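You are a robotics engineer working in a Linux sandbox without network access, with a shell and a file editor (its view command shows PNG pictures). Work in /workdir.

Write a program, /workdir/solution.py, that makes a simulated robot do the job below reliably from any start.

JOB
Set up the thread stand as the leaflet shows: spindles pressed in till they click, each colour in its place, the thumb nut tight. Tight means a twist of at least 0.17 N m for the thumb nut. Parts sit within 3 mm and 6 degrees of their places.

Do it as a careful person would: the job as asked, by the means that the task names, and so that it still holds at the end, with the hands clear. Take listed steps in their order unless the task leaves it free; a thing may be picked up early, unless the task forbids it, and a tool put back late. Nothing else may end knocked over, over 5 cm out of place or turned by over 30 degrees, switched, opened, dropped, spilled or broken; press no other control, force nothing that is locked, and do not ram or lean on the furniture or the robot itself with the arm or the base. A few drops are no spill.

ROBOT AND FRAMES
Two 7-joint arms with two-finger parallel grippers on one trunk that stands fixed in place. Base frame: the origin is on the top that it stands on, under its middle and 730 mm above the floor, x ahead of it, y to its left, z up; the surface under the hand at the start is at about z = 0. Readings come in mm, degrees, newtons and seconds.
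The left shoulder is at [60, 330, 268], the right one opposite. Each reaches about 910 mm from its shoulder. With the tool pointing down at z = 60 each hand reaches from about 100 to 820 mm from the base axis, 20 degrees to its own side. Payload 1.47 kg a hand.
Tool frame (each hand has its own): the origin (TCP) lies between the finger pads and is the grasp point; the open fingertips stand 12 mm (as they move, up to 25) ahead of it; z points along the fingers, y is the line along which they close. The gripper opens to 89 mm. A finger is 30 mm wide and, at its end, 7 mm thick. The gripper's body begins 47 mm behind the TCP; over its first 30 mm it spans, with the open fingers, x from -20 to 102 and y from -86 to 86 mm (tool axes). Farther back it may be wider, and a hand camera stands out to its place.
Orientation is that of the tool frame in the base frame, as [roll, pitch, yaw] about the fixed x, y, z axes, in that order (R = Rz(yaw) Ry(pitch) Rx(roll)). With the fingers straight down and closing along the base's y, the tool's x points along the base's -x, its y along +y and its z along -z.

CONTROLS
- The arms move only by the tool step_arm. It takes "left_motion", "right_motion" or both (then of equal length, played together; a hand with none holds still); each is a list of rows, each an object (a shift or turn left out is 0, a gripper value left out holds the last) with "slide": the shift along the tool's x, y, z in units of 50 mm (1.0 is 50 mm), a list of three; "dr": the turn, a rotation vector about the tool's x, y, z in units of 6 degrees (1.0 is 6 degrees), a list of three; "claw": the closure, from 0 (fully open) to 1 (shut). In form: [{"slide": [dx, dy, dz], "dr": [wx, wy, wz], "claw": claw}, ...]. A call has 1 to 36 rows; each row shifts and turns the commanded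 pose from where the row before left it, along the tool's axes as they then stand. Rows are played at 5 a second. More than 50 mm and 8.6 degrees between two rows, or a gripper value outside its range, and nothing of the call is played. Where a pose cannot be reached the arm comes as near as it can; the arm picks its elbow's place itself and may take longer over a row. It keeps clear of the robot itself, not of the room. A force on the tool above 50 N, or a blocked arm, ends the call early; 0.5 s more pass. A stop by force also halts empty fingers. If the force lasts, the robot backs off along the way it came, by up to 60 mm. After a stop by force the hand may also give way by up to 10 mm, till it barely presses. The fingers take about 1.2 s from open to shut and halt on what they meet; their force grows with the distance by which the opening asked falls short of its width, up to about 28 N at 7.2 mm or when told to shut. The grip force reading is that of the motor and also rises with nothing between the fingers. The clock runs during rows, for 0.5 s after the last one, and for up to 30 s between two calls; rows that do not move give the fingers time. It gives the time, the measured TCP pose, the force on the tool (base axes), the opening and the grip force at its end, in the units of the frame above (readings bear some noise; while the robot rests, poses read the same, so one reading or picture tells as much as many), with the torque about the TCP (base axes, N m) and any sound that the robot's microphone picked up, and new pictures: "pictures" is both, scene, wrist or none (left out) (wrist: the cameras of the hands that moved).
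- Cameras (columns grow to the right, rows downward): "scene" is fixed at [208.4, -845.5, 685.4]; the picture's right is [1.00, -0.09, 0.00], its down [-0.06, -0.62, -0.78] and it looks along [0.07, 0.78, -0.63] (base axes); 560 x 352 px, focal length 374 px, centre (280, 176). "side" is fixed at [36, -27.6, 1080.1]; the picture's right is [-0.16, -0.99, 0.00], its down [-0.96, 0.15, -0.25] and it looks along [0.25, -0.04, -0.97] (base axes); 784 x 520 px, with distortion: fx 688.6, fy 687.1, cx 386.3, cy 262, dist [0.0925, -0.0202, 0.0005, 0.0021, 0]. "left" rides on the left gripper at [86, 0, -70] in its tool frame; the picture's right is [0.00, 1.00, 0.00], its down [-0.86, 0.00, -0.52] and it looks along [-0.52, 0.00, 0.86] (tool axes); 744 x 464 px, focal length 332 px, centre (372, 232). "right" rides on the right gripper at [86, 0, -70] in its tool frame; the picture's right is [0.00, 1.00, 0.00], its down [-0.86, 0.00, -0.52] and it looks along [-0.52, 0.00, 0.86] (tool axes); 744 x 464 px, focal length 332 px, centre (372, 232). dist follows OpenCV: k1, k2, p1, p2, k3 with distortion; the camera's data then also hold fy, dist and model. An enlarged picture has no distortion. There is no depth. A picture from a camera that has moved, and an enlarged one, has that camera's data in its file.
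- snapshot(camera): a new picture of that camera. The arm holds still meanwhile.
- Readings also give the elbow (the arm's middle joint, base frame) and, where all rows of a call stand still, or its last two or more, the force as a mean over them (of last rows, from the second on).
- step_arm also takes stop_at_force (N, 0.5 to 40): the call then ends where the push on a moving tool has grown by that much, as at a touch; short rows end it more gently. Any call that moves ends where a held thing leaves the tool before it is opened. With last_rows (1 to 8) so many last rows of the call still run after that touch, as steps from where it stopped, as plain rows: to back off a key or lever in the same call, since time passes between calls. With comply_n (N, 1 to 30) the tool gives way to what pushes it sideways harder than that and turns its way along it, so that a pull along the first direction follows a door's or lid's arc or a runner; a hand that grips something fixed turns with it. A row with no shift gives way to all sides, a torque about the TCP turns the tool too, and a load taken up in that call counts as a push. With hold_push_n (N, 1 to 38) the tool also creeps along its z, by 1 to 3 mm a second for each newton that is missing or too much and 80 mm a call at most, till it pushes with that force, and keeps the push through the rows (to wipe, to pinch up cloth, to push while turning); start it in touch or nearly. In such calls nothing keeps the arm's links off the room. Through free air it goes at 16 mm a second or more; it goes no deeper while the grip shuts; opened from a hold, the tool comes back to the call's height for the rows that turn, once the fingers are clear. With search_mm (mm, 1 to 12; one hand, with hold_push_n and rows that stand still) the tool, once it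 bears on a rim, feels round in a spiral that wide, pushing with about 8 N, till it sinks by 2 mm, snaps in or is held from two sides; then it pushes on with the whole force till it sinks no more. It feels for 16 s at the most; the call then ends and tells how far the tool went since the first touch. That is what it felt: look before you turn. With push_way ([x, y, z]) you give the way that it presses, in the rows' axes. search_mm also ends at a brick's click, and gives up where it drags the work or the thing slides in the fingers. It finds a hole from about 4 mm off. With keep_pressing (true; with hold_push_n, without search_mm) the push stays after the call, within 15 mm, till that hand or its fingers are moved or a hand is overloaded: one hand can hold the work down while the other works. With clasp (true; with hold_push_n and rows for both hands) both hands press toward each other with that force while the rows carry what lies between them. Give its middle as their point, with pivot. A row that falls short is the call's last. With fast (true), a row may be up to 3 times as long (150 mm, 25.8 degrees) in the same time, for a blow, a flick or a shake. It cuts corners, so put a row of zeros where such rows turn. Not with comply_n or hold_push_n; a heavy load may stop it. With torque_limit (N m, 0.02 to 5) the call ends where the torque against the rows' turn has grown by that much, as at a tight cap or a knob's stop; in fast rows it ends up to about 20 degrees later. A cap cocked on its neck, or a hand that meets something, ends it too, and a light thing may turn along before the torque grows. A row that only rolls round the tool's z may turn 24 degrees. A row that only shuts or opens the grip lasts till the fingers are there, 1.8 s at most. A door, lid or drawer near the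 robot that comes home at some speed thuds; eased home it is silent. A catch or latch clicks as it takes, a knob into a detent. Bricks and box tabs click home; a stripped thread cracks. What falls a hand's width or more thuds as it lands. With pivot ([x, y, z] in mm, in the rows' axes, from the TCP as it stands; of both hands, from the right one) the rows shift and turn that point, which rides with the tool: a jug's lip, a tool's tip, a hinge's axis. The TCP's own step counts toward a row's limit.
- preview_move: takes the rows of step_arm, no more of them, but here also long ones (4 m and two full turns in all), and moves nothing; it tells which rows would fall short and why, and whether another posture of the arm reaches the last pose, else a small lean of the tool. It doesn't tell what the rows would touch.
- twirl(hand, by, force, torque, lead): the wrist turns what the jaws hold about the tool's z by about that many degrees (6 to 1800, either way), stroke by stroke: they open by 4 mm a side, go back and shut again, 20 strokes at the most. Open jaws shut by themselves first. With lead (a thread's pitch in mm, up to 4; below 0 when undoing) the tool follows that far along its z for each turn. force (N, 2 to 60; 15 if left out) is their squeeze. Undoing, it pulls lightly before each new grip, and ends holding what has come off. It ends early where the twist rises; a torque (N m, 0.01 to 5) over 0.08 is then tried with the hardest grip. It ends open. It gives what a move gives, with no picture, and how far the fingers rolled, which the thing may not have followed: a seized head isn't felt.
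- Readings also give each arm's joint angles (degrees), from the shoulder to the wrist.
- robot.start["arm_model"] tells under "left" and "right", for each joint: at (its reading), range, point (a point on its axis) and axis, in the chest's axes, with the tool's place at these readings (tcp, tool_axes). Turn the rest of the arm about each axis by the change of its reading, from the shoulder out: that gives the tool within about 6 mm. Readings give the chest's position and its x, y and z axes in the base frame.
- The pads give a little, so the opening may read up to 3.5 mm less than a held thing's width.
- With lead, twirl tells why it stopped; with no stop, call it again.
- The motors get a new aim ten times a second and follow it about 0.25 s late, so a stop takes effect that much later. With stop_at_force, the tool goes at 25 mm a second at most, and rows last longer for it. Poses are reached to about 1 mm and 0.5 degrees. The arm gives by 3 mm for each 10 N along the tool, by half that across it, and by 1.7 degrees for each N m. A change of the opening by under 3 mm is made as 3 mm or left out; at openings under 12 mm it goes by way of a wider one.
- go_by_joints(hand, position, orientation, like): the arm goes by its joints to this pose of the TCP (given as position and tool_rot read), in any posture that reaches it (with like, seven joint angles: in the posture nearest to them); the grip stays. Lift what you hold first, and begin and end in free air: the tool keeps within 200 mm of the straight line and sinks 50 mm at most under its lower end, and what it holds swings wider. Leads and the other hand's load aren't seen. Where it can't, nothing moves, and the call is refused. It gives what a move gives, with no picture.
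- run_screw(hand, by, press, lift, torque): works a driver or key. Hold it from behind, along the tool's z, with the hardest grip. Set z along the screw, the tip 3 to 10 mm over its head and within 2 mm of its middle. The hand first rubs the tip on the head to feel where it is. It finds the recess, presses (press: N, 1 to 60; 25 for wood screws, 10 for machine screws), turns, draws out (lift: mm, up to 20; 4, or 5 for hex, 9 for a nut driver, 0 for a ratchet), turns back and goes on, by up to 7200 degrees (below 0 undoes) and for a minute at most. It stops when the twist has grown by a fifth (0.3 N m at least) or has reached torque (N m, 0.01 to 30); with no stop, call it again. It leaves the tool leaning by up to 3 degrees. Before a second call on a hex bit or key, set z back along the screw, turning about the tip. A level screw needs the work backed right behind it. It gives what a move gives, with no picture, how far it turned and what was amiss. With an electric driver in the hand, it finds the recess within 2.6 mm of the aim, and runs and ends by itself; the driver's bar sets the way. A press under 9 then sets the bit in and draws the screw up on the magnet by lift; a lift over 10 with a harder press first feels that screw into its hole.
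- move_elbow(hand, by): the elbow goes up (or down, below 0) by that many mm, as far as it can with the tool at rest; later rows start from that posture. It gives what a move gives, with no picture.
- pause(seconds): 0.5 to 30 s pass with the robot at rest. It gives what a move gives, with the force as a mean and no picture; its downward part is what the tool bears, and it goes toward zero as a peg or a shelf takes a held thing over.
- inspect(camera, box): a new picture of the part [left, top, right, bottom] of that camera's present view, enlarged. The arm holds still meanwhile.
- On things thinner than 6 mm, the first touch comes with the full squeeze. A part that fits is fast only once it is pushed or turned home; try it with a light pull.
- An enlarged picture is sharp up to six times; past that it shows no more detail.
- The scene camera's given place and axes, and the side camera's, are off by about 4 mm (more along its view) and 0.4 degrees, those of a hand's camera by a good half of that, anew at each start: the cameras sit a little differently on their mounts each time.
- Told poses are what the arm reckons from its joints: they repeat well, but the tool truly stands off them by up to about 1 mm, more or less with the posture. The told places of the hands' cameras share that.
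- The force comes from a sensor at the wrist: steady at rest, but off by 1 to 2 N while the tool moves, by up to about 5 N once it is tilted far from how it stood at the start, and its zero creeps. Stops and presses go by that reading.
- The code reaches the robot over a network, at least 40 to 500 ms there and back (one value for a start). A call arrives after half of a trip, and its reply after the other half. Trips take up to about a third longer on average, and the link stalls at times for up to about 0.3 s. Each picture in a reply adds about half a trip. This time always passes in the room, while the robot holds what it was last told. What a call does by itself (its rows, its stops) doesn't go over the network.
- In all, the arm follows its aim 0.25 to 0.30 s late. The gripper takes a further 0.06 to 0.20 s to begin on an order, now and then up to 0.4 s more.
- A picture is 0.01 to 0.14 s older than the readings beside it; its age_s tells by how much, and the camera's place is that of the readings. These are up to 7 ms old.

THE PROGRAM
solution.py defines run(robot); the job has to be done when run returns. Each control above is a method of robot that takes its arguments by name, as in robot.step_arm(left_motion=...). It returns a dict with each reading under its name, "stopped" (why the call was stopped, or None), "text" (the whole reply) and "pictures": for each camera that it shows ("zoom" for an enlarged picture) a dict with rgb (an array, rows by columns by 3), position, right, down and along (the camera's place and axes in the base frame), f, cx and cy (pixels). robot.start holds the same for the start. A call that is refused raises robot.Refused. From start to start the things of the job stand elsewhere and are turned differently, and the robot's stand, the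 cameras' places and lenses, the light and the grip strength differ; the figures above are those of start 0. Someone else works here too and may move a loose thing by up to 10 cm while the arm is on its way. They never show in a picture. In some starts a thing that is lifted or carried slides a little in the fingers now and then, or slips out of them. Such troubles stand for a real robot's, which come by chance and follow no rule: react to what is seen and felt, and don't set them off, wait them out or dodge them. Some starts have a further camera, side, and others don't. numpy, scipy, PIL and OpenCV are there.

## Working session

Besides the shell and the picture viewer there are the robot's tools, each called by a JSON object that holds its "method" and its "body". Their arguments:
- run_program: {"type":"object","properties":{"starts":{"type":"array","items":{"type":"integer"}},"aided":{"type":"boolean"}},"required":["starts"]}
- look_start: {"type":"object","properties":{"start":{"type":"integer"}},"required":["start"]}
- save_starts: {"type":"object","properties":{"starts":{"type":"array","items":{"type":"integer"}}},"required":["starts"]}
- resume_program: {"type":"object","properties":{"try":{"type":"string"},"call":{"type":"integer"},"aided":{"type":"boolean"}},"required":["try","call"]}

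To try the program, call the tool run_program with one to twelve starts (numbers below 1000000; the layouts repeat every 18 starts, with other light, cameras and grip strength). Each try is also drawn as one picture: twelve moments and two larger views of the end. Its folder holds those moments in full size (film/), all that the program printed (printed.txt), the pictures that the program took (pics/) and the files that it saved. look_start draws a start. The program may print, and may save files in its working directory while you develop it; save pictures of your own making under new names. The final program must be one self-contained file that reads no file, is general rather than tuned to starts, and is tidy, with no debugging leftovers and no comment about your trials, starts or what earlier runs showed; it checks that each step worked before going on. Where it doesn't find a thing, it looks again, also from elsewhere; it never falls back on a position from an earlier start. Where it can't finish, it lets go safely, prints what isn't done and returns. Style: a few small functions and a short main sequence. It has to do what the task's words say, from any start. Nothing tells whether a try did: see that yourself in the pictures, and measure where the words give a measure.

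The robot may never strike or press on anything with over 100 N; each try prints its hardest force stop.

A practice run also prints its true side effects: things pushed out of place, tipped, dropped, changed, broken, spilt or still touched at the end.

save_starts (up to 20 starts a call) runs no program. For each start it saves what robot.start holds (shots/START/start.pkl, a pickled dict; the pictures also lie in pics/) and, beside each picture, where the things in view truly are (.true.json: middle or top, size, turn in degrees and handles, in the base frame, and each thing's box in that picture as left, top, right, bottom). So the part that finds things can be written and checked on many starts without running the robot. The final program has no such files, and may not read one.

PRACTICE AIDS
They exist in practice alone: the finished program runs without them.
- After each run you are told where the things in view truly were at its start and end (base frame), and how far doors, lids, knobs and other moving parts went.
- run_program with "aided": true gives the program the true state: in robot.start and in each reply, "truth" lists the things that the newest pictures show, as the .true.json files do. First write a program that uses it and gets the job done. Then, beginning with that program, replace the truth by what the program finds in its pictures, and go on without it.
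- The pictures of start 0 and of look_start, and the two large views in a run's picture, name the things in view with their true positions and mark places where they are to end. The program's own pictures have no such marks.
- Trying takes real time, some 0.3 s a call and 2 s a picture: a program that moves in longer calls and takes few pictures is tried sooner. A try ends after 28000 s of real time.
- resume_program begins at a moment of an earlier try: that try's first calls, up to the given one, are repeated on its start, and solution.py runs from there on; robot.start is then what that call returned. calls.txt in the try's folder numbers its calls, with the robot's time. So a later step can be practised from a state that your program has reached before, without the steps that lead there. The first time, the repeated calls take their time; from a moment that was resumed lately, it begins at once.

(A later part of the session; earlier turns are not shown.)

```bash
cd /workdir && wc -l src/* && cat src/90_job.py
```

```text
  222 src/10_geometry.py
   42 src/20_models.py
  227 src/30_vision.py
  101 src/40_robot.py
  169 src/45_kinds.py
   20 src/47_search.py
  167 src/50_hand.py
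  155 src/60_room.py
  152 src/70_finder.py
  130 src/80_planner.py
  286 src/90_job.py
 1671 total


# ------------------------------------------------------------------ the job

SETBACKS = 20
CLICK_FORCES = (14, 27, 40)
NUT_TORQUE = 0.23
IN_HAND = ((1, 0.8, 1.5, 0.5, 1, 0.3), (3, 0.8, 4, 0.5, 8, 0.3), (3, 0.8, 12, 0.5, 8, 0.3))


def is_in_place(part):
    """Whether a part is in its place; a rod may still have to be pressed home."""
    offset, slack = part.offset, part.kind.entry - 4 if part.is_rod else 3
    twist = tilt_of(offset) if part.kind.turns == ROUND else norm(turn_of(offset))
    return norm(offset[:2, 3]) < 3 and abs(offset[2, 3]) < slack and twist < 6


def lower(hand, height, pace, force):
    """Lowers the load to a height over its place. Tells whether it got there without meeting anything."""
    part = hand.load
    return part.height < height or not hand.slide((height - part.height) * part.place[:3, 2], pace, stop_at_force=force)


def find_mouth(hand, depth):
    """Feels the load's way onto or into its host, to that depth at least."""
    part, entry = hand.load, hand.load.kind.entry
    hand.slide(apply(part.place, (entry + 3) * Z) - (part.pose - hand.pose + hand.aim)[:3, 3], pace=3, stop_at_force=4)
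    if not any(lower(hand, entry - 7, 1, force) or part.height < entry - depth for force in (3.5, 6, 6)):
        hand.play([{}] * 2, hold_push_n=4, search_mm=3, push_way=(-Z @ hand.aim[:3, :3]).tolist())
    if part.height > entry - depth:
        hand.slide((entry + HOVER - part.height) * Z, pace=5)
        raise Setback(f'the {part.name} did not slide home')


def insert(hand):
    find_mouth(hand, 4.5)
    if lower(hand, 12, 4, 6) or lower(hand, 12, 3, 6):
        fingertips = apply(hand.grip.tool, finger_shape(hand.grip.width).corners)[:, 2].min()
        lower(hand, max(6 - fingertips, -5), 1, 4)


def screw_on(hand):
    """Sets the nut on its stud and turns it; if it binds early, it is started anew. Tells whether it got tight."""
    find_mouth(hand, 2)
    start, turned = hand.pose, 0
    for _ in range(8):
        rolled, stopped = hand.twirl(1800, torque=NUT_TORQUE)
        turned += rolled
        sunk = min(turned / 360 * THREAD_PITCH, THREAD_LENGTH)
        if 'rose to the torque' in (stopped or ''):
            if sunk > THREAD_LENGTH / 2:
                return True
            hand.twirl(-max(turned, 10))
            turned = sunk = 0
        hand.slide((start - hand.aim)[:3, 3] - sunk * Z, pace=2, stop_at_force=4)
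    return False


class Job:
    """The steps of the job."""

    def __init__(self, robot):
        self.link = Link(robot)
        self.hands = [Hand(self.link, 'left'), Hand(self.link, 'right')]
        self.stand, self.leaflet = Thing('stand', STANDS, 'green'), Thing('leaflet', LEAFLETS, 'green')
        self.boards = [Thing('rack', RACKS, 'wood'), Thing('tray', TRAYS, 'wood')]
        self.parts = parts_in_order(self.stand)
        self.room = Room(self.hands, [self.leaflet, self.stand, *self.boards, *self.parts])
        self.finder, self.planner = Finder(self.room), None

    def persist(self, step, *arguments):
        """Repeats a step until it tells that it is done. Before each try, what is lost is sought."""
        for _ in range(SETBACKS):
            try:
                for thing in self.room.things:
                    if thing.hint is not None:
                        self.finder.seek(thing)
                if step(*arguments):
                    return
            except Setback as setback:
                print(f'Trying again: {setback}.')
        raise GiveUp('too many tries have failed')

    def survey(self):
        """Finds all the things, and the walls behind the leaflet and beside the rack."""
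        room, rack = self.room, self.boards[0]
        for hand in self.hands[::-1]:
            hand.slide(max((hand.park - hand.pose)[2, 3], 0) * Z)
            room.park(hand)
            hand.grey = table_grey(hand.look().rgb)
        self.find_large_things()
        room.limits = np.array([self.leaflet.pose[0, 3] + 195, max(room.limits[1], rack.pose[1, 3] + 285)])
        for rod, at in zip((part for part in self.parts if part.is_rod), (*RACK_SPINDLES, RACK_MAST)):
            rod.pose, rod.base = rack.pose @ shift(*at, BOARD_TOP), rack
        for hand in self.hands:
            room.choose_park(hand)
        for hand, board in zip(self.hands, self.boards):
            self.persist(self.find_parts, hand, board)

    def find_large_things(self):
        for yaw, (hand, board) in product((0, 30, -30), list(zip(self.hands, self.boards))[::-1]):
            for pitch, centre, things in ((35, 550 * X, [self.leaflet]),
                                          (0, 330 * X + 0.6 * hand.park[1, 3] * Y, [self.stand, board])):
                if any(thing.lost for thing in things):
                    hand.glide(nudged(hand.park, rotation_vector=yaw * Z) @ turn(pitch * Y))
                    self.finder.scan(hand, centre, 250, things)
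        for thing in (self.leaflet, self.stand, *self.boards):
            if thing.lost:
                raise GiveUp(f'the {thing.name} is nowhere to be seen')

    def find_parts(self, hand, board):
        kinds = (HOLDERS, NUTS) if board.kind is RACKS else (BOBBINS, CONES, BARS)
        parts = [part for part in self.parts[::-1] if part.kind in kinds and part.lost]
        self.finder.calibrate(hand, self.stand)
        for side, pitch, distance in ((0, 12, 420), (70, 0, 330), (-70, 0, 330)):
            if any(part.lost for part in parts) and self.finder.view(hand, board.middle, side, pitch, distance):
                if not self.finder.confirm(hand, board, board.pose) and side == 0:
                    raise board.doubt('is not where it was')
                self.finder.scan(hand, board.middle, 190, parts)
        for part in parts:
            part.hint = board.pose if part.lost else None
        return True

    def approach(self, stance, tool):
        self.planner.tried.append(stance)
        self.room.park(self.room.other(stance.hand))
        self.room.travel(stance.hand, tool, stance.joints)

    def take(self, stance):
        part, hand, grip = stance.part, stance.hand, stance.grip
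        back = standoff(part, grip)
        hand.set_opening(grip.width + PLAY)
        self.approach(stance, stance.path[0])
        self.finder.check_others(hand, but=part)
        if not self.finder.confirm(hand, part, stance.pose):
            raise part.doubt('is not where it was')
        tool = part.pose @ grip.tool
        hand.glide(tool @ shift(z=15 - back))
        if not hand.feel_to(tool):
            hand.glide(tool @ shift(z=-back))
            raise part.doubt('could not be reached: the fingers met something')
        hand.set_opening(0)
        if abs(hand.opening - grip.width) > 4.5:
            hand.set_opening(max(hand.opening, grip.width) + PLAY)
            hand.glide(tool @ shift(z=-back))
            raise part.doubt('is not between the fingers')
        hand.load, hand.load_pose, hand.load_home, part.base = part, inverse(hand.pose) @ part.pose, part.pose, None
        hand.load_pose[1, 3], self.link.clicked = 0, False
        self.room.lift(hand)

    def measure_load(self, hand, picture):
        part, tool = hand.load, picture.camera @ inverse(hand.mount)
        fits = [fit_edges([picture], part.shape, tool @ hand.load_pose, spread, tool @ shift(z=15)) for spread in IN_HAND]
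        pose, _ = best((pose, agreement - 0.07 * rank) for rank, (pose, agreement) in enumerate(fits))
        hand.load_pose = inverse(tool) @ pose
        part.pose = hand.pose @ hand.load_pose

    def measure_hosts(self, hand, close):
        for host in dict.fromkeys((self.stand, hand.load.host)):
            pictures = [close, self.finder.look(hand, host.corners, at=host)]
            close.screens = pictures[1].screens
            spread = (2, 2, 0.5, 0.1, 0.1, 1) if host is self.stand else (0.5, 0.5, 0.3, 0.5, 0.5, 1)
            pose, agreement = fit_edges(pictures, host.shape, host.pose, spread, host.pose)
            if agreement > 0.45:
                self.room.update(host, pose)
            elif host is self.stand:
                raise host.doubt('is not where it was')

    def hover(self, hand, stance):
        """Holds the load in line with its place, as a picture of both shows them."""
        def tool_over(height):
            return part.place @ shift(z=part.kind.entry + height) @ inverse(hand.load_pose)

        part = hand.load
        hand.load_pose = hand.load_pose @ inverse(stance.pose) @ part.place
        planned = tool_over(HOVER)
        self.approach(stance, planned)
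        if part.kind.peek:
            hand.slide(-part.kind.peek * part.pose[:3, 1])
        mouth = apply(part.place, grid(22, 22) + part.kind.entry * Z)
        close = self.finder.look(hand, np.vstack([part.corners, mouth]), 5, at=part)
        self.measure_load(hand, close)
        self.measure_hosts(hand, close)
        if norm((tool_over(HOVER) - planned)[:3, 3]) > 4 or norm(turn_of(inverse(planned) @ tool_over(HOVER))) > 4:
            raise Setback(f'the {part.name} has shifted in the fingers')
        hand.glide(tool_over(9), pace=5)

    def let_go(self, hand, height):
        """Opens the fingers, lifts them clear of the part and of its host, and looks whether the part has stayed."""
        up = max(height + HOVER, standoff(hand.load, hand.grip))
        hand.set_opening(hand.opening + PLAY)
        part = hand.unload()
        hand.slide(up * Z, pace=12)
        if not self.finder.confirm(hand, part, part.pose, part.hint):
            raise part.doubt('is not where it was left')

    def put_down(self, hand):
        """Leaves the load on a free spot."""
        part = hand.load
        for goals in self.planner.rest_stops(part):
            stance = self.planner.stance(hand, part, hand.grip, goals, 0)
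            if stance:
                self.approach(stance, nudged(stance.path[-1], 2 * HOVER * Z))
                hand.slide(-2 * HOVER * Z, pace=2, stop_at_force=4)
                hand.load_home = part.righted
                return self.let_go(hand, 0)
        raise GiveUp(f'there is no room to put the {part.name} down')

    def leave(self, hand):
        """Puts the load in its place or, where this grip does not allow that, down for another grip."""
        part, kind, grip = hand.load, hand.load.kind, hand.grip
        wanted = part is self.planner.wanted and kind.can_be_fitted(grip)
        stance = wanted and self.planner.stance(hand, part, grip, kind.alike(part.place), kind.entry)
        if not stance:
            return self.put_down(hand)
        self.hover(hand, stance)
        if kind is NUTS:
            part.done = screw_on(hand)
            hand.load_pose = inverse(hand.pose) @ part.place
        else:
            insert(hand)
        self.let_go(hand, kind.entry)
        if kind is NUTS and not part.done:
            raise GiveUp(f'the {part.name} does not get tight')

    def press_home(self, rod):
        """Presses on a rod's top with shut fingers: a spindle till it clicks, the mast till it stands on the bottom."""
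        press = Grip(shift(*2 * rod.shape.middle + tip_reach(0) * Z) @ DOWN, 0)
        hand = min(self.hands, key=lambda hand: norm(hand.pose[:3, 3] - rod.middle))
        stance = self.planner.stance(hand, rod, press, rod.kind.alike(rod.pose), 0)
        if not stance:
            hand = self.room.other(hand)
            stance = self.planner.stance(hand, rod, press, rod.kind.alike(rod.pose), 0)
        if not stance:
            raise GiveUp(f'no hand can press the {rod.name} home')
        hand.set_opening(0)
        self.approach(stance, nudged(stance.path[-1], HOVER * Z))
        for force in CLICK_FORCES if rod.kind is SPINDLES else (5,):
            touched = hand.slide(-(HOVER + rod.kind.entry) * Z, pace=1.5, stop_at_force=force)
            height = (hand.pose - rod.place @ press.tool)[2, 3]
            if self.link.clicked or not touched:
                break
        hand.slide((HOVER + rod.kind.entry - height) * Z)
        if abs(height) > 2.5:
            raise rod.doubt('is not at its depth')

    def advance(self, part):
        """Brings a part a step nearer to its place. Tells whether it is there."""
        if not (part.done or any(hand.load for hand in self.hands) or is_in_place(part)):
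            stance = self.planner.next_take(part)
            if not stance:
                self.planner.tried.clear()
                raise part.doubt('is out of reach')
            self.take(stance)
        for hand in self.hands:
            if hand.load:
                self.leave(hand)
        if is_in_place(part):
            if part.is_rod:
                self.press_home(part)
            part.pose, part.base, part.done = part.place, part.host, True
        return part.done

    def fit(self, part):
        self.planner = Planner(self.room, part)
        self.persist(self.advance, part)

    def withdraw(self):
        """Puts down what is still held and takes the hands clear."""
        for hand in self.hands * 2:
            with suppress(Setback, GiveUp):
                if hand.load:
                    self.put_down(hand)
                self.room.park(hand)


def run(robot):
    job = Job(robot)
    try:
        job.survey()
        for part in job.parts:
            job.fit(part)
        print('The thread stand is set up.')
    except (Setback, GiveUp) as reason:
        print(f'Giving up: {reason}. Not fitted: {", ".join(part.name for part in job.parts if not part.done)}.')
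    job.withdraw()
```

```bash
cd /workdir && cat src/45_kinds.py src/50_hand.py src/60_room.py
```

```text
# ------------------------------------------------------------------ the things and their places

ROUND = 24
PLAY = 8
PITCHES = (0, 15, -15, 30, -30, 45, -45, 60, -60, 75, 90, -90, -120, -135, 150)


@dataclass
class Grip:
    """The tool's pose in a part's frame, the width between the pads, and how awkward that hold is."""
    tool: np.ndarray
    width: int
    cost: float = 0.0

    @property
    def pitch(self):
        return angle_between(self.tool[:3, 2], -Z)


@dataclass(eq=False)
class Kind:
    """What the things of one make have in common."""
    shape: Shape
    step: float             # the spacing of the places at which it is sought
    tilts: tuple = (0,)     # the tilts at which it may come to rest
    levels: tuple = (4,)    # about how high its support may be
    faces: float = 180      # how far it may be turned away from the robot
    turns: int = 1          # in how many turns about its axis it is the same
    flips: bool = False     # whether either end may be up
    heights: tuple = ()     # points on its axis that may be gripped
    bites: tuple = ()       # where such a point may lie on the pads: aside from their middle, and in from their tips
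    entry: float = 0        # how far it slides on or into its host
    peek: float = 0         # how far it is held aside so that the camera sees its host
    steepest: float = 95    # the greatest pitch of a grip with which it is put in its place
    topples: float = 0      # let go at a smaller tilt than this it ends up standing; 0 if it cannot stand

    def resting(self, attitude, spot):
        """The pose with that attitude, its middle over the spot and its lowest point level with it."""
        pose = attitude @ shift(*-self.shape.middle)
        return nudged(pose, spot - Z * apply(pose, self.shape.corners)[:, 2].min())

    @cached_property
    def rests(self):
        """Its resting poses over the origin."""
        poses = []
        for tilt, level in product(self.tilts, self.levels):
            sweep = np.sin(np.radians(tilt)) if self.turns == ROUND else 1
            count = 1 + int(sweep * self.faces / 45 * self.shape.radius / self.step)
            poses += [self.resting(turn(yaw * Z) @ turn(tilt * X), level * Z)
                      for yaw in np.linspace(-self.faces, self.faces, count, endpoint=False)]
        return poses

    def alike(self, pose):
        """The poses that come to the same as this one."""
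        if self.turns == ROUND:
            pose = pose @ turn(-Z * np.degrees(np.arctan2(pose[2, 0], pose[2, 1])))
        ends = [np.eye(4), shift(*2 * self.shape.middle) @ DOWN][:1 + self.flips]
        return np.array([pose @ end @ turn(Z * 360 * k / self.turns) for end in ends for k in range(self.turns)])

    def can_be_fitted(self, grip):
        """Whether it can be put in its place with that grip; what is screwed on has to be in line with the tool."""
        return grip.pitch < self.steepest and (self is not NUTS or norm(apply(grip.tool, 20 * Z)[:2]) < 2.5)

    @cached_property
    def grips(self):
        grips, along = [], np.arange(-30, 31)
        for pitch, height, (aside, bite), side in product(PITCHES, self.heights, self.bites, (1, -1)):
            sine, cosine = np.sin(np.radians(pitch)), np.cos(np.radians(pitch))
            on_pad = (np.abs(side * aside + along * sine) <= 15) & (bite + along * cosine >= 0) | (along == 0)
            girths = self.shape.girths(height + along[on_pad])
            width = round(girths.max())
            cost = 0.4 * (self.heights.index(height) + self.bites.index((aside, bite))) + 9 / (girths > 0).sum()
            for yaw in (0, 180)[:1 + (self.turns == 1)] if aside or side > 0 else ():
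                tool = shift(z=height) @ tool_turn(yaw, pitch) @ shift(-side * aside, 0, bite - tip_reach(width))
                if gap_between(hand_shape(width + PLAY), tool, self.shape, np.eye(4)) > 1:
                    grips.append(Grip(tool, width, cost))
        return grips


STANDS = Kind(STAND, 8)
RACKS = Kind(RACK, 8, levels=(0,))
TRAYS = Kind(TRAY, 8, levels=(0,), faces=90)
LEAFLETS = Kind(LEAFLET, 8, levels=(7,), faces=20)
BOBBINS = Kind(BOBBIN, 2, (0, 30, 60, 90), (4, 24), turns=ROUND, flips=True,
               heights=(9.5, 7, 5), bites=((0, 4), (7, 2.5), (12, 2.5)), entry=15, steepest=50, topples=35)
SPINDLES = Kind(SPINDLE, 3, (90, 70), (4, 24), turns=ROUND, flips=True,
                heights=(85, 93, 70, 50), bites=((0, 13), (0, 2.8), (10, 1.6)), entry=12)
HOLDERS = Kind(HOLDER, 3, (0, 20, 70, 98, 125, 180), (4, 24), turns=ROUND,
               heights=(26, 17), bites=((0, 8), (7, 8), (10, 5)), entry=88, steepest=50, topples=22)
CONES = Kind(CONE, 4, (0, 16, 45, 75, 98, 115), (4, 24), turns=ROUND,
             heights=(60, 45), bites=((0, 8), (10, 5)), entry=88, topples=12)
MASTS = Kind(MAST, 4, (90, 70, 110), (4, 24), turns=4, heights=(160, 130, 100), bites=((0, 18), (0, 4.5), (10, 3.3)), entry=30)
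BARS = Kind(BAR, 5, levels=(4, 20), heights=(4,), bites=((25, 2.8), (45, 2.8)), entry=18, peek=28, steepest=35, topples=5)
NUTS = Kind(NUT, 2, (0, 25, 75, 100, 155, 180), (4, 24), turns=ROUND,
            heights=(15,), bites=((0, 6), (6, 3), (11, 3)), entry=10, steepest=6, topples=18)


@dataclass(eq=False)
class Thing:
    """A thing on the table."""
    name: str
    kind: Kind
    colour: str
    host: object = None     # the thing that a part goes on
    seat: object = None     # its place in the host's frame
    base: object = None     # the thing in which it is stuck at present
    pose: object = None     # where it was last seen, or is likely to be
    hint: object = None     # while it is lost: the pose about which to seek it
    done: bool = False

    @property
    def lost(self):
        return self.pose is None or self.hint is not None

    @property
    def shape(self):
        return self.kind.shape

    @property
    def middle(self):
        return apply(self.pose, self.shape.middle)

    @property
    def corners(self):
        return apply(self.pose, self.shape.corners)

    @property
    def place(self):
        return self.host.pose @ self.seat

    @property
    def offset(self):
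        """A part's pose in the frame of its place."""
        return min(inverse(self.place) @ self.kind.alike(self.pose), key=lambda offset: -np.trace(offset))

    @property
    def height(self):
        return self.offset[2, 3]

    @property
    def righted(self):
        """Its pose once it has rocked upright about its lowest point."""
        pivot = shift(*self.corners[self.corners[:, 2].argmin()])
        return pivot @ turn(swing(self.pose[:3, 2], Z)) @ inverse(pivot) @ self.pose

    @property
    def is_rod(self):
        return self.kind in (SPINDLES, MASTS)

    def doubt(self, why):
        """Marks the thing as lost, and gives the Setback to raise."""
        self.hint = self.pose if self.hint is None else self.hint
        return Setback(f'the {self.name} {why}')


def parts_in_order(stand):
    """The parts in the leaflet's order."""
    sides = ('left', 'middle', 'right')
    bobbins = [Thing(f'{colour} bobbin', BOBBINS, colour, stand, shift(*at, PLATE_TOP))
               for colour, at in zip(('red', 'blue'), PINS)]
    spindles = [Thing(f'{side} spindle', SPINDLES, 'steel', stand, shift(*at, PLATE_TOP)) for side, at in zip(sides, SEATS)]
    holders = [Thing(f'{side} cone holder', HOLDERS, 'black', stand, shift(*at, SEAT_TOP)) for side, at in zip(sides, SEATS)]
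    cones = [Thing(f'{colour} cone', CONES, colour, stand, shift(*at, SEAT_TOP))
             for colour, at in zip(('red', 'yellow', 'blue'), SEATS)]
    mast = Thing('mast', MASTS, 'steel', stand, shift(*SOCKET, PLATE_TOP))
    bar = Thing('guide bar', BARS, 'black', mast, shift(z=180.4))
    return [*bobbins, *spindles, *holders, *cones, mast, bar, Thing('thumb nut', NUTS, 'yellow', mast, shift(z=188.4))]


# ------------------------------------------------------------------ moving and looking

SWIVELS = (0, 30, -30, 55, -55, 75, -75)
OPEN = 89


class Setback(Exception):
    """A step did not go as planned; look again and start it anew."""


class NoWay(Setback):
    """An arm cannot get to a pose."""


class GiveUp(Exception):
    """The job cannot be finished."""


class Link:
    """The robot and its newest readings."""

    def __init__(self, robot):
        self.robot, self.readings, self.still, self.clicked = robot, robot.start, True, False

    def call(self, control, **arguments):
        try:
            reply = getattr(self.robot, control)(**arguments)
        except self.robot.Refused as refusal:
            raise NoWay(f'{control} was refused: {refusal}') from None
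        if 'time' in reply:
            self.readings, self.still = reply, control == 'pause'
        self.clicked |= bool(re.search('heard:.*(snap|click)', reply['text']))
        return reply

    def settle(self):
        if not self.still:
            self.call('pause', seconds=0.5)


class Hand:
    """One arm with its gripper and camera."""

    def __init__(self, link, name):
        self.link, self.name = link, name
        start = link.robot.start
        chest = shift(*start['chest position'])
        chest[:3, :3] = np.array(start['chest axes']).T
        self.chain = Chain(start['arm_model'][name], chest)
        shot = link.call('snapshot', camera=name)['pictures'][name]
        self.lens = Picture(shot, np.eye(4))
        self.told_mount = inverse(self.pose) @ camera_pose(shot)
        self.mount = self.told_mount
        self.park = shift(self.chain.shoulder[0] + 300, self.chain.shoulder[1], 330) @ tool_turn(0, 12)
        self.park_joints = self.chain.solve(self.park, 0)
        self.grey, self.load, self.load_pose, self.load_home = None, None, None, None
        self.aim = self.pose

    def read(self, reading):
        return np.array(self.link.readings[f'{self.name}_{reading}'])

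    @property
    def pose(self):
        pose = shift(*self.read('position'))
        pose[:3, :3] = Rotation.from_euler('xyz', self.read('tool_rot'), degrees=True).as_matrix()
        return pose

    @property
    def joints(self):
        return self.read('joint angles')

    @property
    def opening(self):
        return float(self.read('opening'))

    @property
    def grip(self):
        return Grip(inverse(self.load_pose), round(self.opening))

    def command(self, control, goal=None, **arguments):
        """Runs a control and keeps track of the commanded pose and the load. Tells why it stopped early, or None."""
        stopped = self.link.call(control, **arguments)['stopped']
        arrived = goal is not None and not stopped and norm((self.pose - goal)[:3, 3]) < 3
        self.aim = goal if arrived else self.pose
        if self.load:
            self.load.pose = self.pose @ self.load_pose
            if self.opening < 3 or 'left the tool' in (stopped or ''):
                self.lose_load()
        return stopped

    def unload(self):
        """Stops tracking the load. Over its place or where it came from, it is likely to slide down there."""
        part, self.load = self.load, None
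        part.hint = part.pose
        for haunt in (self.load_home, part.place):
            if norm((apply(haunt, part.shape.middle) - apply(part.hint, part.shape.middle))[:2]) < 10:
                part.pose = haunt
        return part

    def lose_load(self):
        part = self.unload()
        self.set_opening(np.ptp(part.shape.solids[0].corners[:, 1]) + PLAY)
        self.slide(70 * Z, stop_at_force=10)
        raise part.doubt('slipped out of the fingers')

    def play(self, rows, goal=None, **options):
        return self.command('step_arm', goal, **{f'{self.name}_motion': rows}, **options)

    def set_opening(self, opening):
        if abs(opening - self.opening) > 2:
            self.play([{'claw': float(np.clip(1 - opening / OPEN, 0, 1))}], self.aim)

    def glide(self, goal, pace=25.0, **options):
        """Moves in a straight line, by about pace mm a row. Tells why it stopped early, or None."""
        step = inverse(self.aim) @ goal
        count = int(np.clip(np.ceil(max(norm(step[:3, 3]) / pace, norm(turn_of(step)) / 5)), 1, 36))
        rotation = turn_of(step) / count
        rows = [{'slide': (turn(-k * rotation)[:3, :3] @ step[:3, 3] / count / 50).tolist(),
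                 'dr': (rotation / 6).tolist()} for k in range(count)]
        return self.play(rows, goal, **options)

    def slide(self, move, pace=25.0, **options):
        return self.glide(nudged(self.aim, move), pace, **options)

    def feel_to(self, pose):
        """Moves gently to a pose's position. Tells whether it came near enough."""
        for _ in range(2):
            if not self.slide((pose - self.aim)[:3, 3], pace=4, stop_at_force=5):
                return True
            if norm((self.pose - pose)[:3, 3]) < 3:
                self.slide(-1.5 * pose[:3, 2])
                return True
        return False

    def twirl(self, by, **options):
        """Turns the load on a thread. Gives how far the fingers rolled and why they stopped early, or None."""
        stopped = self.command('twirl', hand=self.name, by=by, lead=float(np.sign(by)) * THREAD_PITCH, **options)
        return self.link.readings['fingers rolled'], stopped

    def swing_to(self, pose, joints):
        angles = Rotation.from_matrix(pose[:3, :3]).as_euler('xyz', degrees=True)
        stopped = self.command('go_by_joints', pose, hand=self.name, position=pose[:3, 3].tolist(),
                               orientation=angles.tolist(), like=joints.tolist())
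        if stopped:
            raise Setback(stopped)

    def look(self, points=None, border=8.0, screens=()):
        """A picture, enlarged so that it just holds the points with a border (mm) around them."""
        self.link.settle()
        box = None if points is None else self.box_around(points, border)
        if box is None:
            shot = self.link.call('snapshot', camera=self.name)['pictures'][self.name]
        else:
            shot = self.link.call('inspect', camera=self.name, box=box)['pictures']['zoom']
        tool = camera_pose(shot) @ inverse(self.told_mount)
        return Picture(shot, tool @ self.mount, self.grey, [(finger_shape(round(self.opening)), tool), *screens])

    def box_around(self, points, border):
        local = apply(inverse(self.pose @ self.mount), np.atleast_2d(points))
        pixels, size = self.lens.project(local), self.lens.size
        low, high = np.clip(pixels.min(0), 0, size), np.clip(pixels.max(0), 0, size)
        share = max(((high - low + 2 * border * self.lens.scale(local.mean(0))) / size).max(), 1 / 6)
        if share > 0.9:
            return None
        corner = np.clip((low + high - share * size) / 2, 0, (1 - share) * size)
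        return [round(float(value)) for value in (*corner, *(corner + share * size))]


# ------------------------------------------------------------------ keeping clear

TRAVEL_GAP = 12.0
LIFT = 45.0


class Room:
    """What the arms have to keep clear of: the things on the table, the walls and each other."""

    def __init__(self, hands, things):
        self.hands, self.things = hands, things
        self.fixtures = [(TABLE, np.eye(4)), (TRUNK, np.eye(4))]
        self.fixtures += [(COLUMN, shift(*hand.chain.shoulder[:2])) for hand in hands]
        self.limits = np.array([max(hand.pose[0, 3] for hand in hands) + 160, hands[0].chain.shoulder[1] + 145])

    def other(self, hand):
        return self.hands[hand is self.hands[0]]

    def update(self, thing, pose):
        """Notes a thing's pose, and that of the parts which are stuck in it."""
        for part in self.things:
            if part.base is thing:
                self.update(part, pose @ inverse(thing.pose) @ part.pose)
        thing.pose, thing.hint = pose, None

    def floor(self, points):
        """The height of the table, the boards or the stand under the points, leaving out what is near an edge."""
        heights = np.zeros(len(points))
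        for thing in self.things:
            if thing.pose is not None and thing.kind in (STANDS, RACKS, TRAYS):
                flat = apply(inverse(thing.pose), points) * (X + Y)
                for solid in thing.shape.solids:
                    over = (flat @ solid.normals[:-2].T - solid.offsets[:-2]).max(1) < -3
                    heights[over] = PLATE_TOP if solid is STAND.solids[0] else solid.most[2]
        return heights

    def obstacles(self, but=()):
        held = [hand.load for hand in self.hands]
        return [(thing.shape, thing.pose) for thing in self.things
                if thing.pose is not None and thing not in held and thing not in but]

    def gap(self, shape, pose, but=()):
        return min(gap_between(shape, pose, *other) for other in self.fixtures + self.obstacles(but))

    def is_clear(self, shape, pose, gap, but=()):
        near_first = sorted(self.fixtures + self.obstacles(but), key=lambda other: norm((other[1] - pose)[:2, 3]))
        return all(gap_between(shape, pose, *other) > gap for other in near_first)

    def hidden_share(self, points, eye, but):
        """The share of the points that other parts hide from the eye."""
        hidden = np.zeros(len(points), bool)
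        for thing in self.things:
            if thing.pose is not None and thing.host and thing is not but:
                hidden |= thing.shape.hides(apply(inverse(thing.pose), eye), apply(inverse(thing.pose), points))
        return hidden.mean()

    def arm_gap(self, hand, joints, parked=False):
        """How near an arm's links come to anything, and its gripper to the walls and the other arm."""
        other = self.other(hand)
        other_joints = other.park_joints if parked else other.joints
        (centres, radii), (other_centres, other_radii) = hand.chain.balls(joints), other.chain.balls(other_joints)
        gripper, tool, other_tool = hand_shape(OPEN), hand.chain.forward(joints)[2], other.chain.forward(other_joints)[2]
        obstacles = self.fixtures[:2] + self.obstacles() + [(gripper, other_tool)]
        reach = np.vstack([centres + radii[:, None], apply(tool, gripper.corners)])[:, :2].max(0)
        return min((self.limits - reach).min(),
                   (norm(centres[:, None] - other_centres) - radii[:, None] - other_radii).min(),
                   gripper.gap_to(apply(inverse(tool), other_centres), other_radii),
                   gripper.gap_to(apply(inverse(tool), centres[:2]), radii[:2]),
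                   gap_between(gripper, tool, gripper, other_tool),
                   *[shape.gap_to(apply(inverse(pose), centres), radii) for shape, pose in obstacles])

    def posture(self, hand, *poses, like=0.0, parked=False):
        """Joint angles for the first pose, in a posture that reaches all the poses and keeps clear; or None."""
        for swivel in sorted(SWIVELS, key=lambda angle: abs(angle - like)):
            postures = []
            for pose in poses:
                joints = hand.chain.solve(pose, swivel)
                if joints is None or self.arm_gap(hand, joints, parked) < TRAVEL_GAP:
                    break
                postures.append(joints)
            else:
                if np.ptp(postures, axis=0).max() < 60:
                    return postures[0]
        return None

    def gap_at(self, hand, joints):
        tool = hand.chain.forward(joints)[2]
        load = self.gap(hand.load.shape, tool @ hand.load_pose) if hand.load else FAR
        return min(load, self.gap(hand_shape(round(hand.opening)), tool), self.arm_gap(hand, joints))

    def sweep_is_clear(self, hand, start, end, gap, lag):
        """Whether a move by joints keeps the gap; within lag steps of a tight start or end it need only be no tighter."""
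        length = norm((hand.chain.forward(end)[2] - hand.chain.forward(start)[2])[:3, 3])
        count = int(max(length / 15, np.abs(end - start).max() / 8)) + 2
        first, last = self.gap_at(hand, start), self.gap_at(hand, end)
        return all(self.gap_at(hand, start + (end - start) * k / count)
                   >= min(gap, first + 2 * max(k - lag, -1), last + 2 * max(count - k - lag, -1)) for k in range(1, count))

    def routes(self, hand, pose, joints):
        """Lists of (pose, joints) that lead to a goal, ever higher above the table."""
        def raised(tool, like, height):
            tool = nudged(tool, Z * (height - tool[2, 3]))
            return tool, self.posture(hand, tool, like=like[2])

        goal = (pose, joints)
        yield [goal]
        for height in max(pose[2, 3], hand.pose[2, 3]) + np.array([5, 45, 90, 150, 220]):
            up, over = raised(hand.pose, hand.joints, height), raised(pose, joints, height)
            middle = raised(hand.park, np.zeros(3), height)
            for route in ([up], [over], [up, over], [middle], [up, middle], [middle, over], [up, middle, over]):
                if all(stop is not None and self.gap_at(hand, stop) >= TRAVEL_GAP for _, stop in route):
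                    yield route + [goal]

    def travel(self, hand, pose, joints=None):
        """Takes a hand through free air to a pose."""
        joints = self.posture(hand, pose) if joints is None else joints
        if joints is None:
            raise NoWay(f'the {hand.name} hand cannot reach {pose[:3, 3].round()}')
        for gap, lag in ((TRAVEL_GAP, 2), (3, 2), (3, 9)):
            for route in self.routes(hand, pose, joints):
                stops = [hand.joints] + [stop for _, stop in route]
                if all(self.sweep_is_clear(hand, a, b, gap, lag) for a, b in zip(stops, stops[1:])):
                    for stop in route:
                        hand.swing_to(*stop)
                    return
        raise NoWay(f'the {hand.name} hand has no free way to {pose[:3, 3].round()}')

    def lift(self, hand):
        """Lifts a load that has just been gripped: straight up where there is room, else back along the fingers."""
        stops = [nudged(hand.aim, up * Z) for up in np.linspace(LIFT, 5, 5)]
        roomy = all(self.is_clear(hand_shape(round(hand.opening)), stop, 0) for stop in stops)
        upright = roomy and self.posture(hand, *stops, like=hand.joints[2]) is not None
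        hand.slide(LIFT * (Z if upright else -hand.aim[:3, 2]), pace=8)

    def choose_park(self, hand):
        """Moves a hand's waiting place as far outward as the walls allow."""
        about = shift(*hand.chain.shoulder)
        for angle in (35, 25, 15, 8):
            pose = about @ turn(angle * np.sign(about[1, 3]) * Z) @ inverse(about) @ nudged(hand.park, 50 * Z)
            joints = self.posture(hand, pose)
            if joints is not None:
                hand.park, hand.park_joints = pose, joints
                return

    def park(self, hand):
        if norm((hand.pose - hand.park)[:3, 3]) > 5:
            self.travel(hand, hand.park)

    def hand_for(self, point):
        """The hand that gets to a point best; the other one gets out of its way."""
        hand = min(self.hands, key=lambda hand: norm(hand.chain.shoulder - point) + 0.5 * norm(hand.pose[:3, 3] - point))
        self.park(self.other(hand))
        return hand
```

```bash
cd /workdir && cat src/70_finder.py src/80_planner.py src/20_models.py src/47_search.py
```

```text
# ------------------------------------------------------------------ finding things

AGREES = 0.55
SIDES = ((-90, 0), (90, 0), (0, 0))
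TABLE_TILES = [np.array([x, y, BOARD_TOP]) for x in (130, 290, 450) for y in range(-540, 451, 165)]


def colour_share(picture, thing, pose):
    skin = apply(pose, thing.shape.skin(apply(inverse(pose), picture.eye)))
    skin = skin[picture.shows(skin)]
    return picture.sample(picture.colours[thing.colour], picture.project(skin)).sum() / max(len(skin), 4) if len(skin) else 0


def fit_thing(pictures, thing, guess, loose=False):
    """A thing's pose near the guess and how well it agrees with the pictures, which it does not if its colour is missing."""
    if thing.host is None:
        pose, agreement = fit_edges(pictures, thing.shape, guess, LOOSE if loose else (4, 4, 1, 0.1, 0.1, 2), in_view=0.3)
    elif thing.is_rod and tilt_of(guess) % 170 < 10:
        foot = min(thing.kind.alike(guess), key=lambda pose: pose[2, 3])
        pose, agreement = fit_edges(pictures, thing.shape, guess, (2, 2, 0.7, 0.7, 0.7, 3), foot, in_view=0.4)
    else:
        spread = (4, 4, 4, 8, 8, 4) if loose else (2.5, 2.5, 1, *[60 / thing.shape.radius] * 2, 3)
        pose, agreement = fit_edges(pictures, thing.shape, guess, spread, in_view=0.6)
    coloured = thing.is_rod or max(colour_share(picture, thing, pose) for picture in pictures) > 0.4
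    return pose, agreement * coloured


class Finder:
    """Keeps the things' poses up to date from the hand cameras' pictures."""

    def __init__(self, room):
        self.room = room

    def screens(self, but):
        return [(thing.shape, thing.pose) for thing in self.room.things
                if not (thing.lost or thing is but or thing.base and thing.base.lost)] + self.room.fixtures[1:]

    def look(self, hand, points=None, border=8.0, at=None):
        """A picture in which all that is known counts as a screen, save the thing looked at."""
        return hand.look(points, border, self.screens(at))

    def view(self, hand, point, side=0, pitch=0, distance=290):
        """Aims a hand's camera at a point, from about that side of the line from the shoulder. Tells whether it could."""
        heading = np.degrees(np.arctan2(*(point - hand.chain.shoulder)[1::-1]))
        for aside, farther, less in product((0, -25, 25), (0, 50, 110), (0, 15, -25, 30, -50)):
            tool = tool_turn(heading + side + aside, pitch - less)
            tool[:3, 3] = point - apply(tool @ hand.mount, Z * (distance + farther))
            if self.room.gap(hand_shape(OPEN), tool) > 2 * TRAVEL_GAP:
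                with suppress(NoWay):
                    self.room.travel(hand, tool)
                    if not hand.load:
                        hand.set_opening(OPEN)
                    return True
        return False

    def circle(self, hand, thing, pose, sides):
        """Pictures of a thing at a pose, from each (side, pitch) that can be reached."""
        return [self.look(hand, apply(pose, thing.shape.corners), 15, at=thing)
                for side in sides if self.view(hand, apply(pose, thing.shape.middle), *side)]

    def calibrate(self, hand, stand):
        """Finds how the camera truly sits on the hand, from views of the stand."""
        self.room.park(self.room.other(hand))
        pictures = self.circle(hand, stand, stand.pose, ((-100, 0), (0, 25), (20, -15), (100, 0)))
        if len(pictures) < 2 or min(fit_edges([picture], stand.shape, stand.pose, LOOSE)[1] for picture in pictures) < 0.5:
            raise stand.doubt('is not where it was')
        offset, stand.pose = fit_mount(pictures, stand.shape, stand.pose)
        hand.mount = hand.mount @ offset

    def settled(self, thing, pose, eye, most):
        """The pose moved along the line of sight until the thing rests on what is under it, if that is within most."""
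        shape = thing.shape
        if thing.host is None:
            return nudged(pose, (eye - pose[:3, 3]) * pose[2, 3] / (pose[2, 3] - eye[2]), swing(pose[:3, 2], Z))
        if thing.is_rod and tilt_of(pose) % 170 < 10:
            return pose
        if np.radians(tilt_of(pose)) * np.ptp(shape.corners[:, 0]) < 3:
            pose = nudged(pose @ shift(*shape.middle), rotation_vector=swing(pose[:3, 2], Z)) @ shift(*-shape.middle)
        for _ in range(3):
            points, sight = apply(pose, shape.feelers), apply(pose, shape.middle) - eye
            drop = (points[:, 2] - self.room.floor(points)).min()
            if abs(drop) < most:
                pose = nudged(pose, -sight * drop / min(sight[2], -0.5 * norm(sight)))
        return pose

    def confirm(self, hand, thing, *guesses):
        """Takes a thing as found if a new picture shows it close to one of the guesses."""
        picture = self.look(hand, np.vstack([apply(guess, thing.shape.corners) for guess in guesses]), at=thing)
        pose, agreement = best(fit_thing([picture], thing, guess) for guess in guesses)
        if agreement > AGREES:
            self.room.update(thing, self.settled(thing, pose, picture.eye, 3))
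        return agreement > AGREES

    def check_others(self, hand, but):
        """Raises a Setback if something that should be in plain view is not there."""
        picture = self.look(hand)
        for thing in self.room.things:
            if not (thing.lost or thing.base or thing is but) and norm(thing.middle - picture.eye) < 350:
                picture.screens = self.screens(thing)
                if picture.shows(picture.contour(thing.shape, thing.pose)[0]).mean() > 0.6:
                    if fit_edges([picture], thing.shape, thing.pose, (3, 3, 1, 1, 1, 1))[1] < 0.25:
                        raise thing.doubt('is not where it was')

    def candidates(self, hand, picture, thing, centre, half_width):
        """Looks closely at the likeliest places of a thing in a square of the table. Gives (pose, agreement) pairs."""
        tried, step = [], thing.kind.step
        for guess, score in search(picture, thing, centre, half_width, step):
            spot = apply(guess, thing.shape.middle)
            if score > 0.4 and len(tried) < 3 and all(norm(spot - other) > min(thing.shape.radius, 40) for other in tried):
                tried.append(spot)
                close = self.look(hand, apply(guess, thing.shape.corners), 6 * step)
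                guesses = [guess] + [pose for pose, _ in search(close, thing, spot, 5 * step, step / 2)[:3]]
                pose, agreement = best(fit_thing([close], thing, self.settled(thing, guess, close.eye, FAR), loose=True)
                                       for guess in guesses)
                yield self.settled(thing, pose, close.eye, FAR), agreement

    def scan(self, hand, centre, half_width, things):
        """Seeks the lost ones of the things in a square of the table, from where the hand is."""
        for thing in (thing for thing in things if thing.lost):
            picture = self.look(hand, centre + grid(half_width, half_width), 0)
            for pose, agreement in self.candidates(hand, picture, thing, centre, half_width):
                if agreement > AGREES:
                    self.room.update(thing, pose)
                    break

    def verify(self, hand, thing, guess):
        """Takes a thing as found if pictures from several sides all show it at one pose near the guess."""
        pictures = [self.look(hand, apply(guess, thing.shape.corners), 15)] + self.circle(hand, thing, guess, SIDES)
        sight = unit(apply(guess, thing.shape.middle) - pictures[0].eye)
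        pose, agreement = best(fit_thing(pictures, thing, nudged(guess, depth * sight), loose=True)
                               for depth in (0, -12, 12)[:1 if thing.host is None else 3])
        if agreement > AGREES:
            self.room.update(thing, self.settled(thing, pose, apply(pose, thing.shape.middle) + 300 * Z, 3))
        return agreement > AGREES

    def seek(self, thing):
        """Looks for a lost thing where it should be, then all over the table and from several sides."""
        near = apply(thing.hint, thing.shape.middle) * (X + Y) + BOARD_TOP * Z
        hand = self.room.hand_for(near)
        for side in SIDES[::-1] if thing.pose is not None else ():
            if self.view(hand, thing.middle, *side) and self.confirm(hand, thing, thing.pose, thing.hint):
                return
        tiles = sorted(TABLE_TILES, key=lambda tile: norm(tile - near))
        for side, tile in [*product((0, 80, -80), [near]), *product((0, -80), tiles[:6]), *product((20, 90), tiles)]:
            hand = self.room.hand_for(tile)
            if self.view(hand, tile, side):
                fits = list(self.candidates(hand, self.look(hand, tile + grid(130, 130), 0), thing, tile, 130))
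                if fits and best(fits)[1] > 0.5 and self.verify(hand, thing, best(fits)[0]):
                    return
        raise GiveUp(f'the {thing.name} is nowhere to be seen')


# ------------------------------------------------------------------ choosing a grip

ROOMY, TIGHT = 6.0, 0.8
HOVER = 16.0
REPEAT_COSTS = np.array([0, 1, 6, np.inf])


@dataclass
class Stance:
    """A way to take or leave a part: the part's pose, the tool's path to it, the joints at its outer end, and a cost."""
    part: Thing
    hand: Hand
    grip: Grip
    pose: np.ndarray
    path: list
    joints: np.ndarray
    cost: float


def standoff(part, grip):
    """How far the tool stands back from a grip when its fingers are well clear of the part."""
    points = apply(inverse(grip.tool), part.shape.feelers)
    return 50 - points[np.abs(points[:, 0]) < 40, 2].min()


def slant_costs(hand, tools):
    """A cost for each tool pose that grows as it leans and as the wrist is twisted."""
    outward, facing = unit((tools[:, :3, 3] - hand.chain.shoulder) * (X + Y)), unit(np.cross(Z, tools[:, :3, 1]))
    lean, twist = (np.degrees(np.arccos(np.clip(cosine, -1, 1))) for cosine in (-tools[:, 2, 2], (outward * facing).sum(1)))
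    return np.where(lean < 100, 0.025 * lean + 0.005 * twist, np.inf)


class Planner:
    """Chooses the hand, the grip and the arm's posture for the moves that bring one part to its place."""

    def __init__(self, room, wanted):
        self.room, self.wanted = room, wanted
        self.tried = []

    def repeat_costs(self, hand, tools):
        """A cost for each tool pose that grows with how often one like it has been tried."""
        counts = np.zeros(len(tools), int)
        for stance in self.tried:
            change = tools - stance.pose @ stance.grip.tool
            counts += (stance.hand is hand) & (norm(change[:, :3, 3]) < 15) & (norm(change[:, :3, :3]).max(1) < 0.3)
        return REPEAT_COSTS[np.minimum(counts, 3)]

    def stance(self, hand, part, grip, poses, height=None, budget=100.0, but=()):
        """The handiest of a part's poses for taking it or, given a height to come down from, for leaving it; or None."""
        room, shape, but, choice = self.room, hand_shape(grip.width, grip.width + PLAY), [part, *but], None
        tools = poses @ grip.tool
        costs = slant_costs(hand, tools) + self.repeat_costs(hand, tools)
        costs[(tools[:, 2, :3] @ shape.corners.T).min(1) + tools[:, 2, 3] < TIGHT] = np.inf
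        costs[norm((tools[:, :3, 3] - room.other(hand).chain.shoulder)[:, :2]) < 200] = np.inf
        for cost, pose, tool in sorted(zip(costs, poses, tools), key=lambda option: option[0]):
            if cost >= budget:
                break
            if not (hand.chain.may_reach(tool) and room.is_clear(shape, tool, TIGHT, but)):
                continue
            if height is None:
                path = [tool @ shift(z=-back) for back in np.linspace(standoff(part, grip), 5, 4)]
            else:
                path = [nudged(tool, up * Z) for up in np.linspace(max(height + HOVER, standoff(part, grip)), 5, 5)]
            gap = min(ROOMY, *[room.gap(shape, stop, but) for stop in path])
            hidden = room.hidden_share(apply(pose, some(part.shape.feelers, 40)), (path[0] @ hand.mount)[:3, 3], part)
            cost += 8 / max(gap, 0.01) - 8 / ROOMY + 4 * hidden
            joints = room.posture(hand, path[0], tool, parked=True) if cost < budget and gap > TIGHT else None
            if joints is not None:
                choice, budget = Stance(part, hand, grip, pose, path + [tool], joints, cost), cost - 0.3
        return choice

    def move(self, part, grips, goals, height, but):
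        """The handiest stance for taking a part so that it can be left at one of the goals; or None."""
        starts, options = part.kind.alike(part.pose), []
        for hand, grip in product(self.room.hands, grips):
            fixed = grip.cost + 0.003 * abs(part.middle[1] - hand.chain.shoulder[1])
            options.append((fixed, *[slant_costs(hand, poses @ grip.tool).min() for poses in (starts, goals)], hand, grip))
        choice, budget = None, 100.0
        for fixed, least_take, least_leave, hand, grip in sorted(options, key=lambda option: sum(option[:3])):
            if fixed + least_take + least_leave >= budget:
                break
            take = self.stance(hand, part, grip, starts, None, budget - fixed - least_leave, but)
            leave = take and self.stance(hand, part, grip, goals, height, budget - fixed - take.cost, but)
            if leave:
                choice, budget = replace(take, path=take.path + leave.path), fixed + take.cost + leave.cost - 0.5
        return choice

    def free_spots(self, part):
        """A few level, bare spots near a part that a hand pointing down can reach, out of the wanted part's way."""
        room, spots = self.room, []
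        radius = part.shape.corners[:, 0].max() if part.kind.topples else part.shape.radius
        ring = Shape(drum(1, 60, radius + 22, count=12), spacing=10)
        for spot in sorted(grid(660, 30), key=lambda spot: norm(spot - part.middle)):
            handy = min(norm((spot - hand.chain.shoulder)[:2]) for hand in room.hands) > 230
            inside = (spot[:2] > (120, room.limits[1] - 1090)).all() and (spot[:2] < room.limits - (150, 110)).all()
            aside = part is self.wanted or norm(spot - [self.wanted.middle, self.wanted.place[:3, 3]]).min() > 200
            if handy and inside and aside and len(spots) < 4 and all(norm(spot - other) > 80 for other in spots):
                floor = room.floor(ring.feelers + spot)
                if np.ptp(floor) == 0 and floor[0] <= BOARD_TOP and room.is_clear(ring, shift(*spot + floor[0] * Z), 0, [part]):
                    spots.append(spot + floor[0] * Z)
        return spots

    def rest_stops(self, part):
        """Sets of poses in which to put a part down for a better grip: standing if it can, else lying."""
        kind, spots = part.kind, self.free_spots(part)
        for tilts in ((0, kind.topples, -kind.topples), (90, -90))[not kind.topples:] if spots else ():
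            yield np.array([kind.resting(turn(yaw * Z) @ turn(tilt * Y), spot)
                            for spot, tilt, yaw in product(spots, tilts, range(0, 360, 30))])

    def any_move(self, part, but=()):
        """How to take a part so that it can go to its place, if it is the wanted one, or else to a rest stop; or None."""
        kind = part.kind
        fitting = [grip for grip in kind.grips if part is self.wanted and kind.can_be_fitted(grip)]
        take = self.move(part, fitting, kind.alike(part.place), kind.entry, but)
        for goals in () if take else self.rest_stops(part):
            take = take or self.move(part, kind.grips, goals, 0, but)
        return take

    def next_take(self, part, waiting=()):
        """How to take a part or, where others are in the way of that, one of those; or None."""
        loose = [thing for thing in self.room.things if thing.host and not thing.base and thing not in (part, *waiting)]
        take = self.any_move(part)
        ideal = None if take else self.any_move(part, but=loose)
        for other in loose if ideal else ():
            gripper = hand_shape(ideal.grip.width + PLAY)
            if not take and min(gap_between(gripper, stop, other.shape, other.pose) for stop in ideal.path) < ROOMY:
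                take = self.next_take(other, (part, *waiting))
        return take


# ------------------------------------------------------------------ the kit

# In the stand's frame x runs to the right and y to the mast, as in the leaflet's view from above.
PLATE_TOP, SEAT_TOP, PIN_TOP, SOCKET_TOP = 20.0, 32.0, 34.8, 50.0
SEATS = ((-75, -10), (0, -10), (75, -10))
PINS = ((-37.5, -47), (37.5, -47))
SOCKET = (0, 42)
THREAD_PITCH, THREAD_LENGTH = 1.0, 6.0
BOARD_TOP = 8.0
RACK_SPINDLES = ((-15, -65), (-15, 0), (-15, 65))
RACK_MAST = (80, 50)


def post(at, half, zs):
    return block((at[0] - half, at[0] + half), (at[1] - half, at[1] + half), zs)


STAND = Shape(
    block((-124.8, 124.8), (-61.7, 61.7), (4, 18.7), 21.6), post(SOCKET, 11.3, (PLATE_TOP, SOCKET_TOP)),
    *[drum(PLATE_TOP, SEAT_TOP, 25.85, at=at) for at in SEATS],
    *[drum(PLATE_TOP, PIN_TOP - 1, 2.6, at=at, count=12) for at in PINS],
    marks=[rim(*size, at, 24) for at in SEATS for size in ((SEAT_TOP, 5.5), (SEAT_TOP - 1.5, 4.05))]
    + [rim(PIN_TOP, 1.6, at, 12) for at in PINS], spacing=4)
RACK = Shape(
    block((-125, 125), (-105, 105), (0, BOARD_TOP), 10), post(RACK_MAST, 12.6, (BOARD_TOP, 42)),
    *[drum(BOARD_TOP, 30, 10, at=at, count=24) for at in RACK_SPINDLES], spacing=4)
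TRAY = Shape(block((-125, 125), (-110, 110), (0, BOARD_TOP), 10),
             *[block((74, 113), (y - 4.5, y + 4.5), (BOARD_TOP, 20)) for y in (-55, 55)], spacing=4)
SHEET = shift(z=8) @ turn(-60 * Y)
LEAFLET = Shape(block((11.5, 78), (-169, -32), (0, 0.1), 12, SHEET), block((0, 297), (-210, 210), (-2, 0), 0, SHEET), spacing=8)
BOBBIN = Shape(drum(0.8, 10.8, 9.9), drum(0, 0.8, 10.45), drum(10.8, 11.6, 10.45),
               marks=[rim(11.6, 3.3), rim(0, 3.3, facing=-1)], bare=2)
SPINDLE = Shape(drum(1, 99, 4, count=24), drum(0, 1, 3, 4, count=24), drum(99, 100, 4, 3, count=24), spacing=3)
HOLDER = Shape(drum(0, 34, 17.1, 12), marks=[rim(34, 4.45)])
CONE = Shape(drum(5.5, 70.7, 24, 15.7), drum(0, 5.5, 25.1, 24.1), drum(70.7, 78, 11.25, 10.05), marks=[rim(78, 6.8)], bare=2)
MAST = Shape(post((0, 0), 6, (0, 180.4)), post((0, 0), 4, (180.4, 188)),
             drum(188, 196.4, 3, count=16), drum(196.4, 198, 3, 2, count=16), spacing=3)
BAR = Shape(block((-92, 92), (-10, 10), (0, 8)), *[drum(4, 5, 5.7, at=(x, -27.2), count=24) for x, _ in SEATS],
            marks=[rim(8, 4.4, square=True)], spacing=3)
NUT = Shape(drum(10.8, 18.9, 11.3), drum(0, 10.8, 7.95), drum(18.9, 21.1, 11.3, 9.75), true_to=0.9)


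def search(picture, thing, centre, half_width, step):
    """Tries a thing's resting poses all over a square of the table. Gives (pose, score) pairs, the likeliest first."""
    shape, scale = thing.shape, picture.scale(centre)
    mask, edges = picture.colours[thing.colour] * picture.uncovered, picture.edge_maps(0.5 * step * scale)
    to_colour = np.pad(cv2.distanceTransform((mask == 0).astype(np.uint8), cv2.DIST_L2, 3), 1, mode='edge') / scale
    mask, found, offsets = np.pad(mask, 1, constant_values=0.6), [], grid(min(10 * step, half_width), step)
    for tile, rest in product(grid(half_width + 10 * step, 21 * step) + centre * (X + Y), thing.kind.rests):
        pose = shift(*tile) @ rest
        spots = offsets[to_colour[picture.cells(apply(pose, shape.core.mean(0)) + offsets)] < 9 + thing.kind.step]
        if len(spots):
            skin = apply(pose, some(shape.skin(apply(inverse(pose), picture.eye)), 30))
            shares = mask[picture.cells(skin + spots[:, None])].sum(1) / max(len(skin), 3)
            spots, shares = spots[shares > 0.3], shares[shares > 0.3]
        if len(spots):
            points, directions = (some(rows, 100) for rows in picture.contour(shape, pose))
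            scores = edges[(picture.ways(points, directions), *picture.cells(points + spots[:, None]))].mean(1) * np.sqrt(shares)
            found.append((nudged(pose, spots[scores.argmax()]), scores.max()))
    return sorted(found, key=lambda fit: -fit[1])
```

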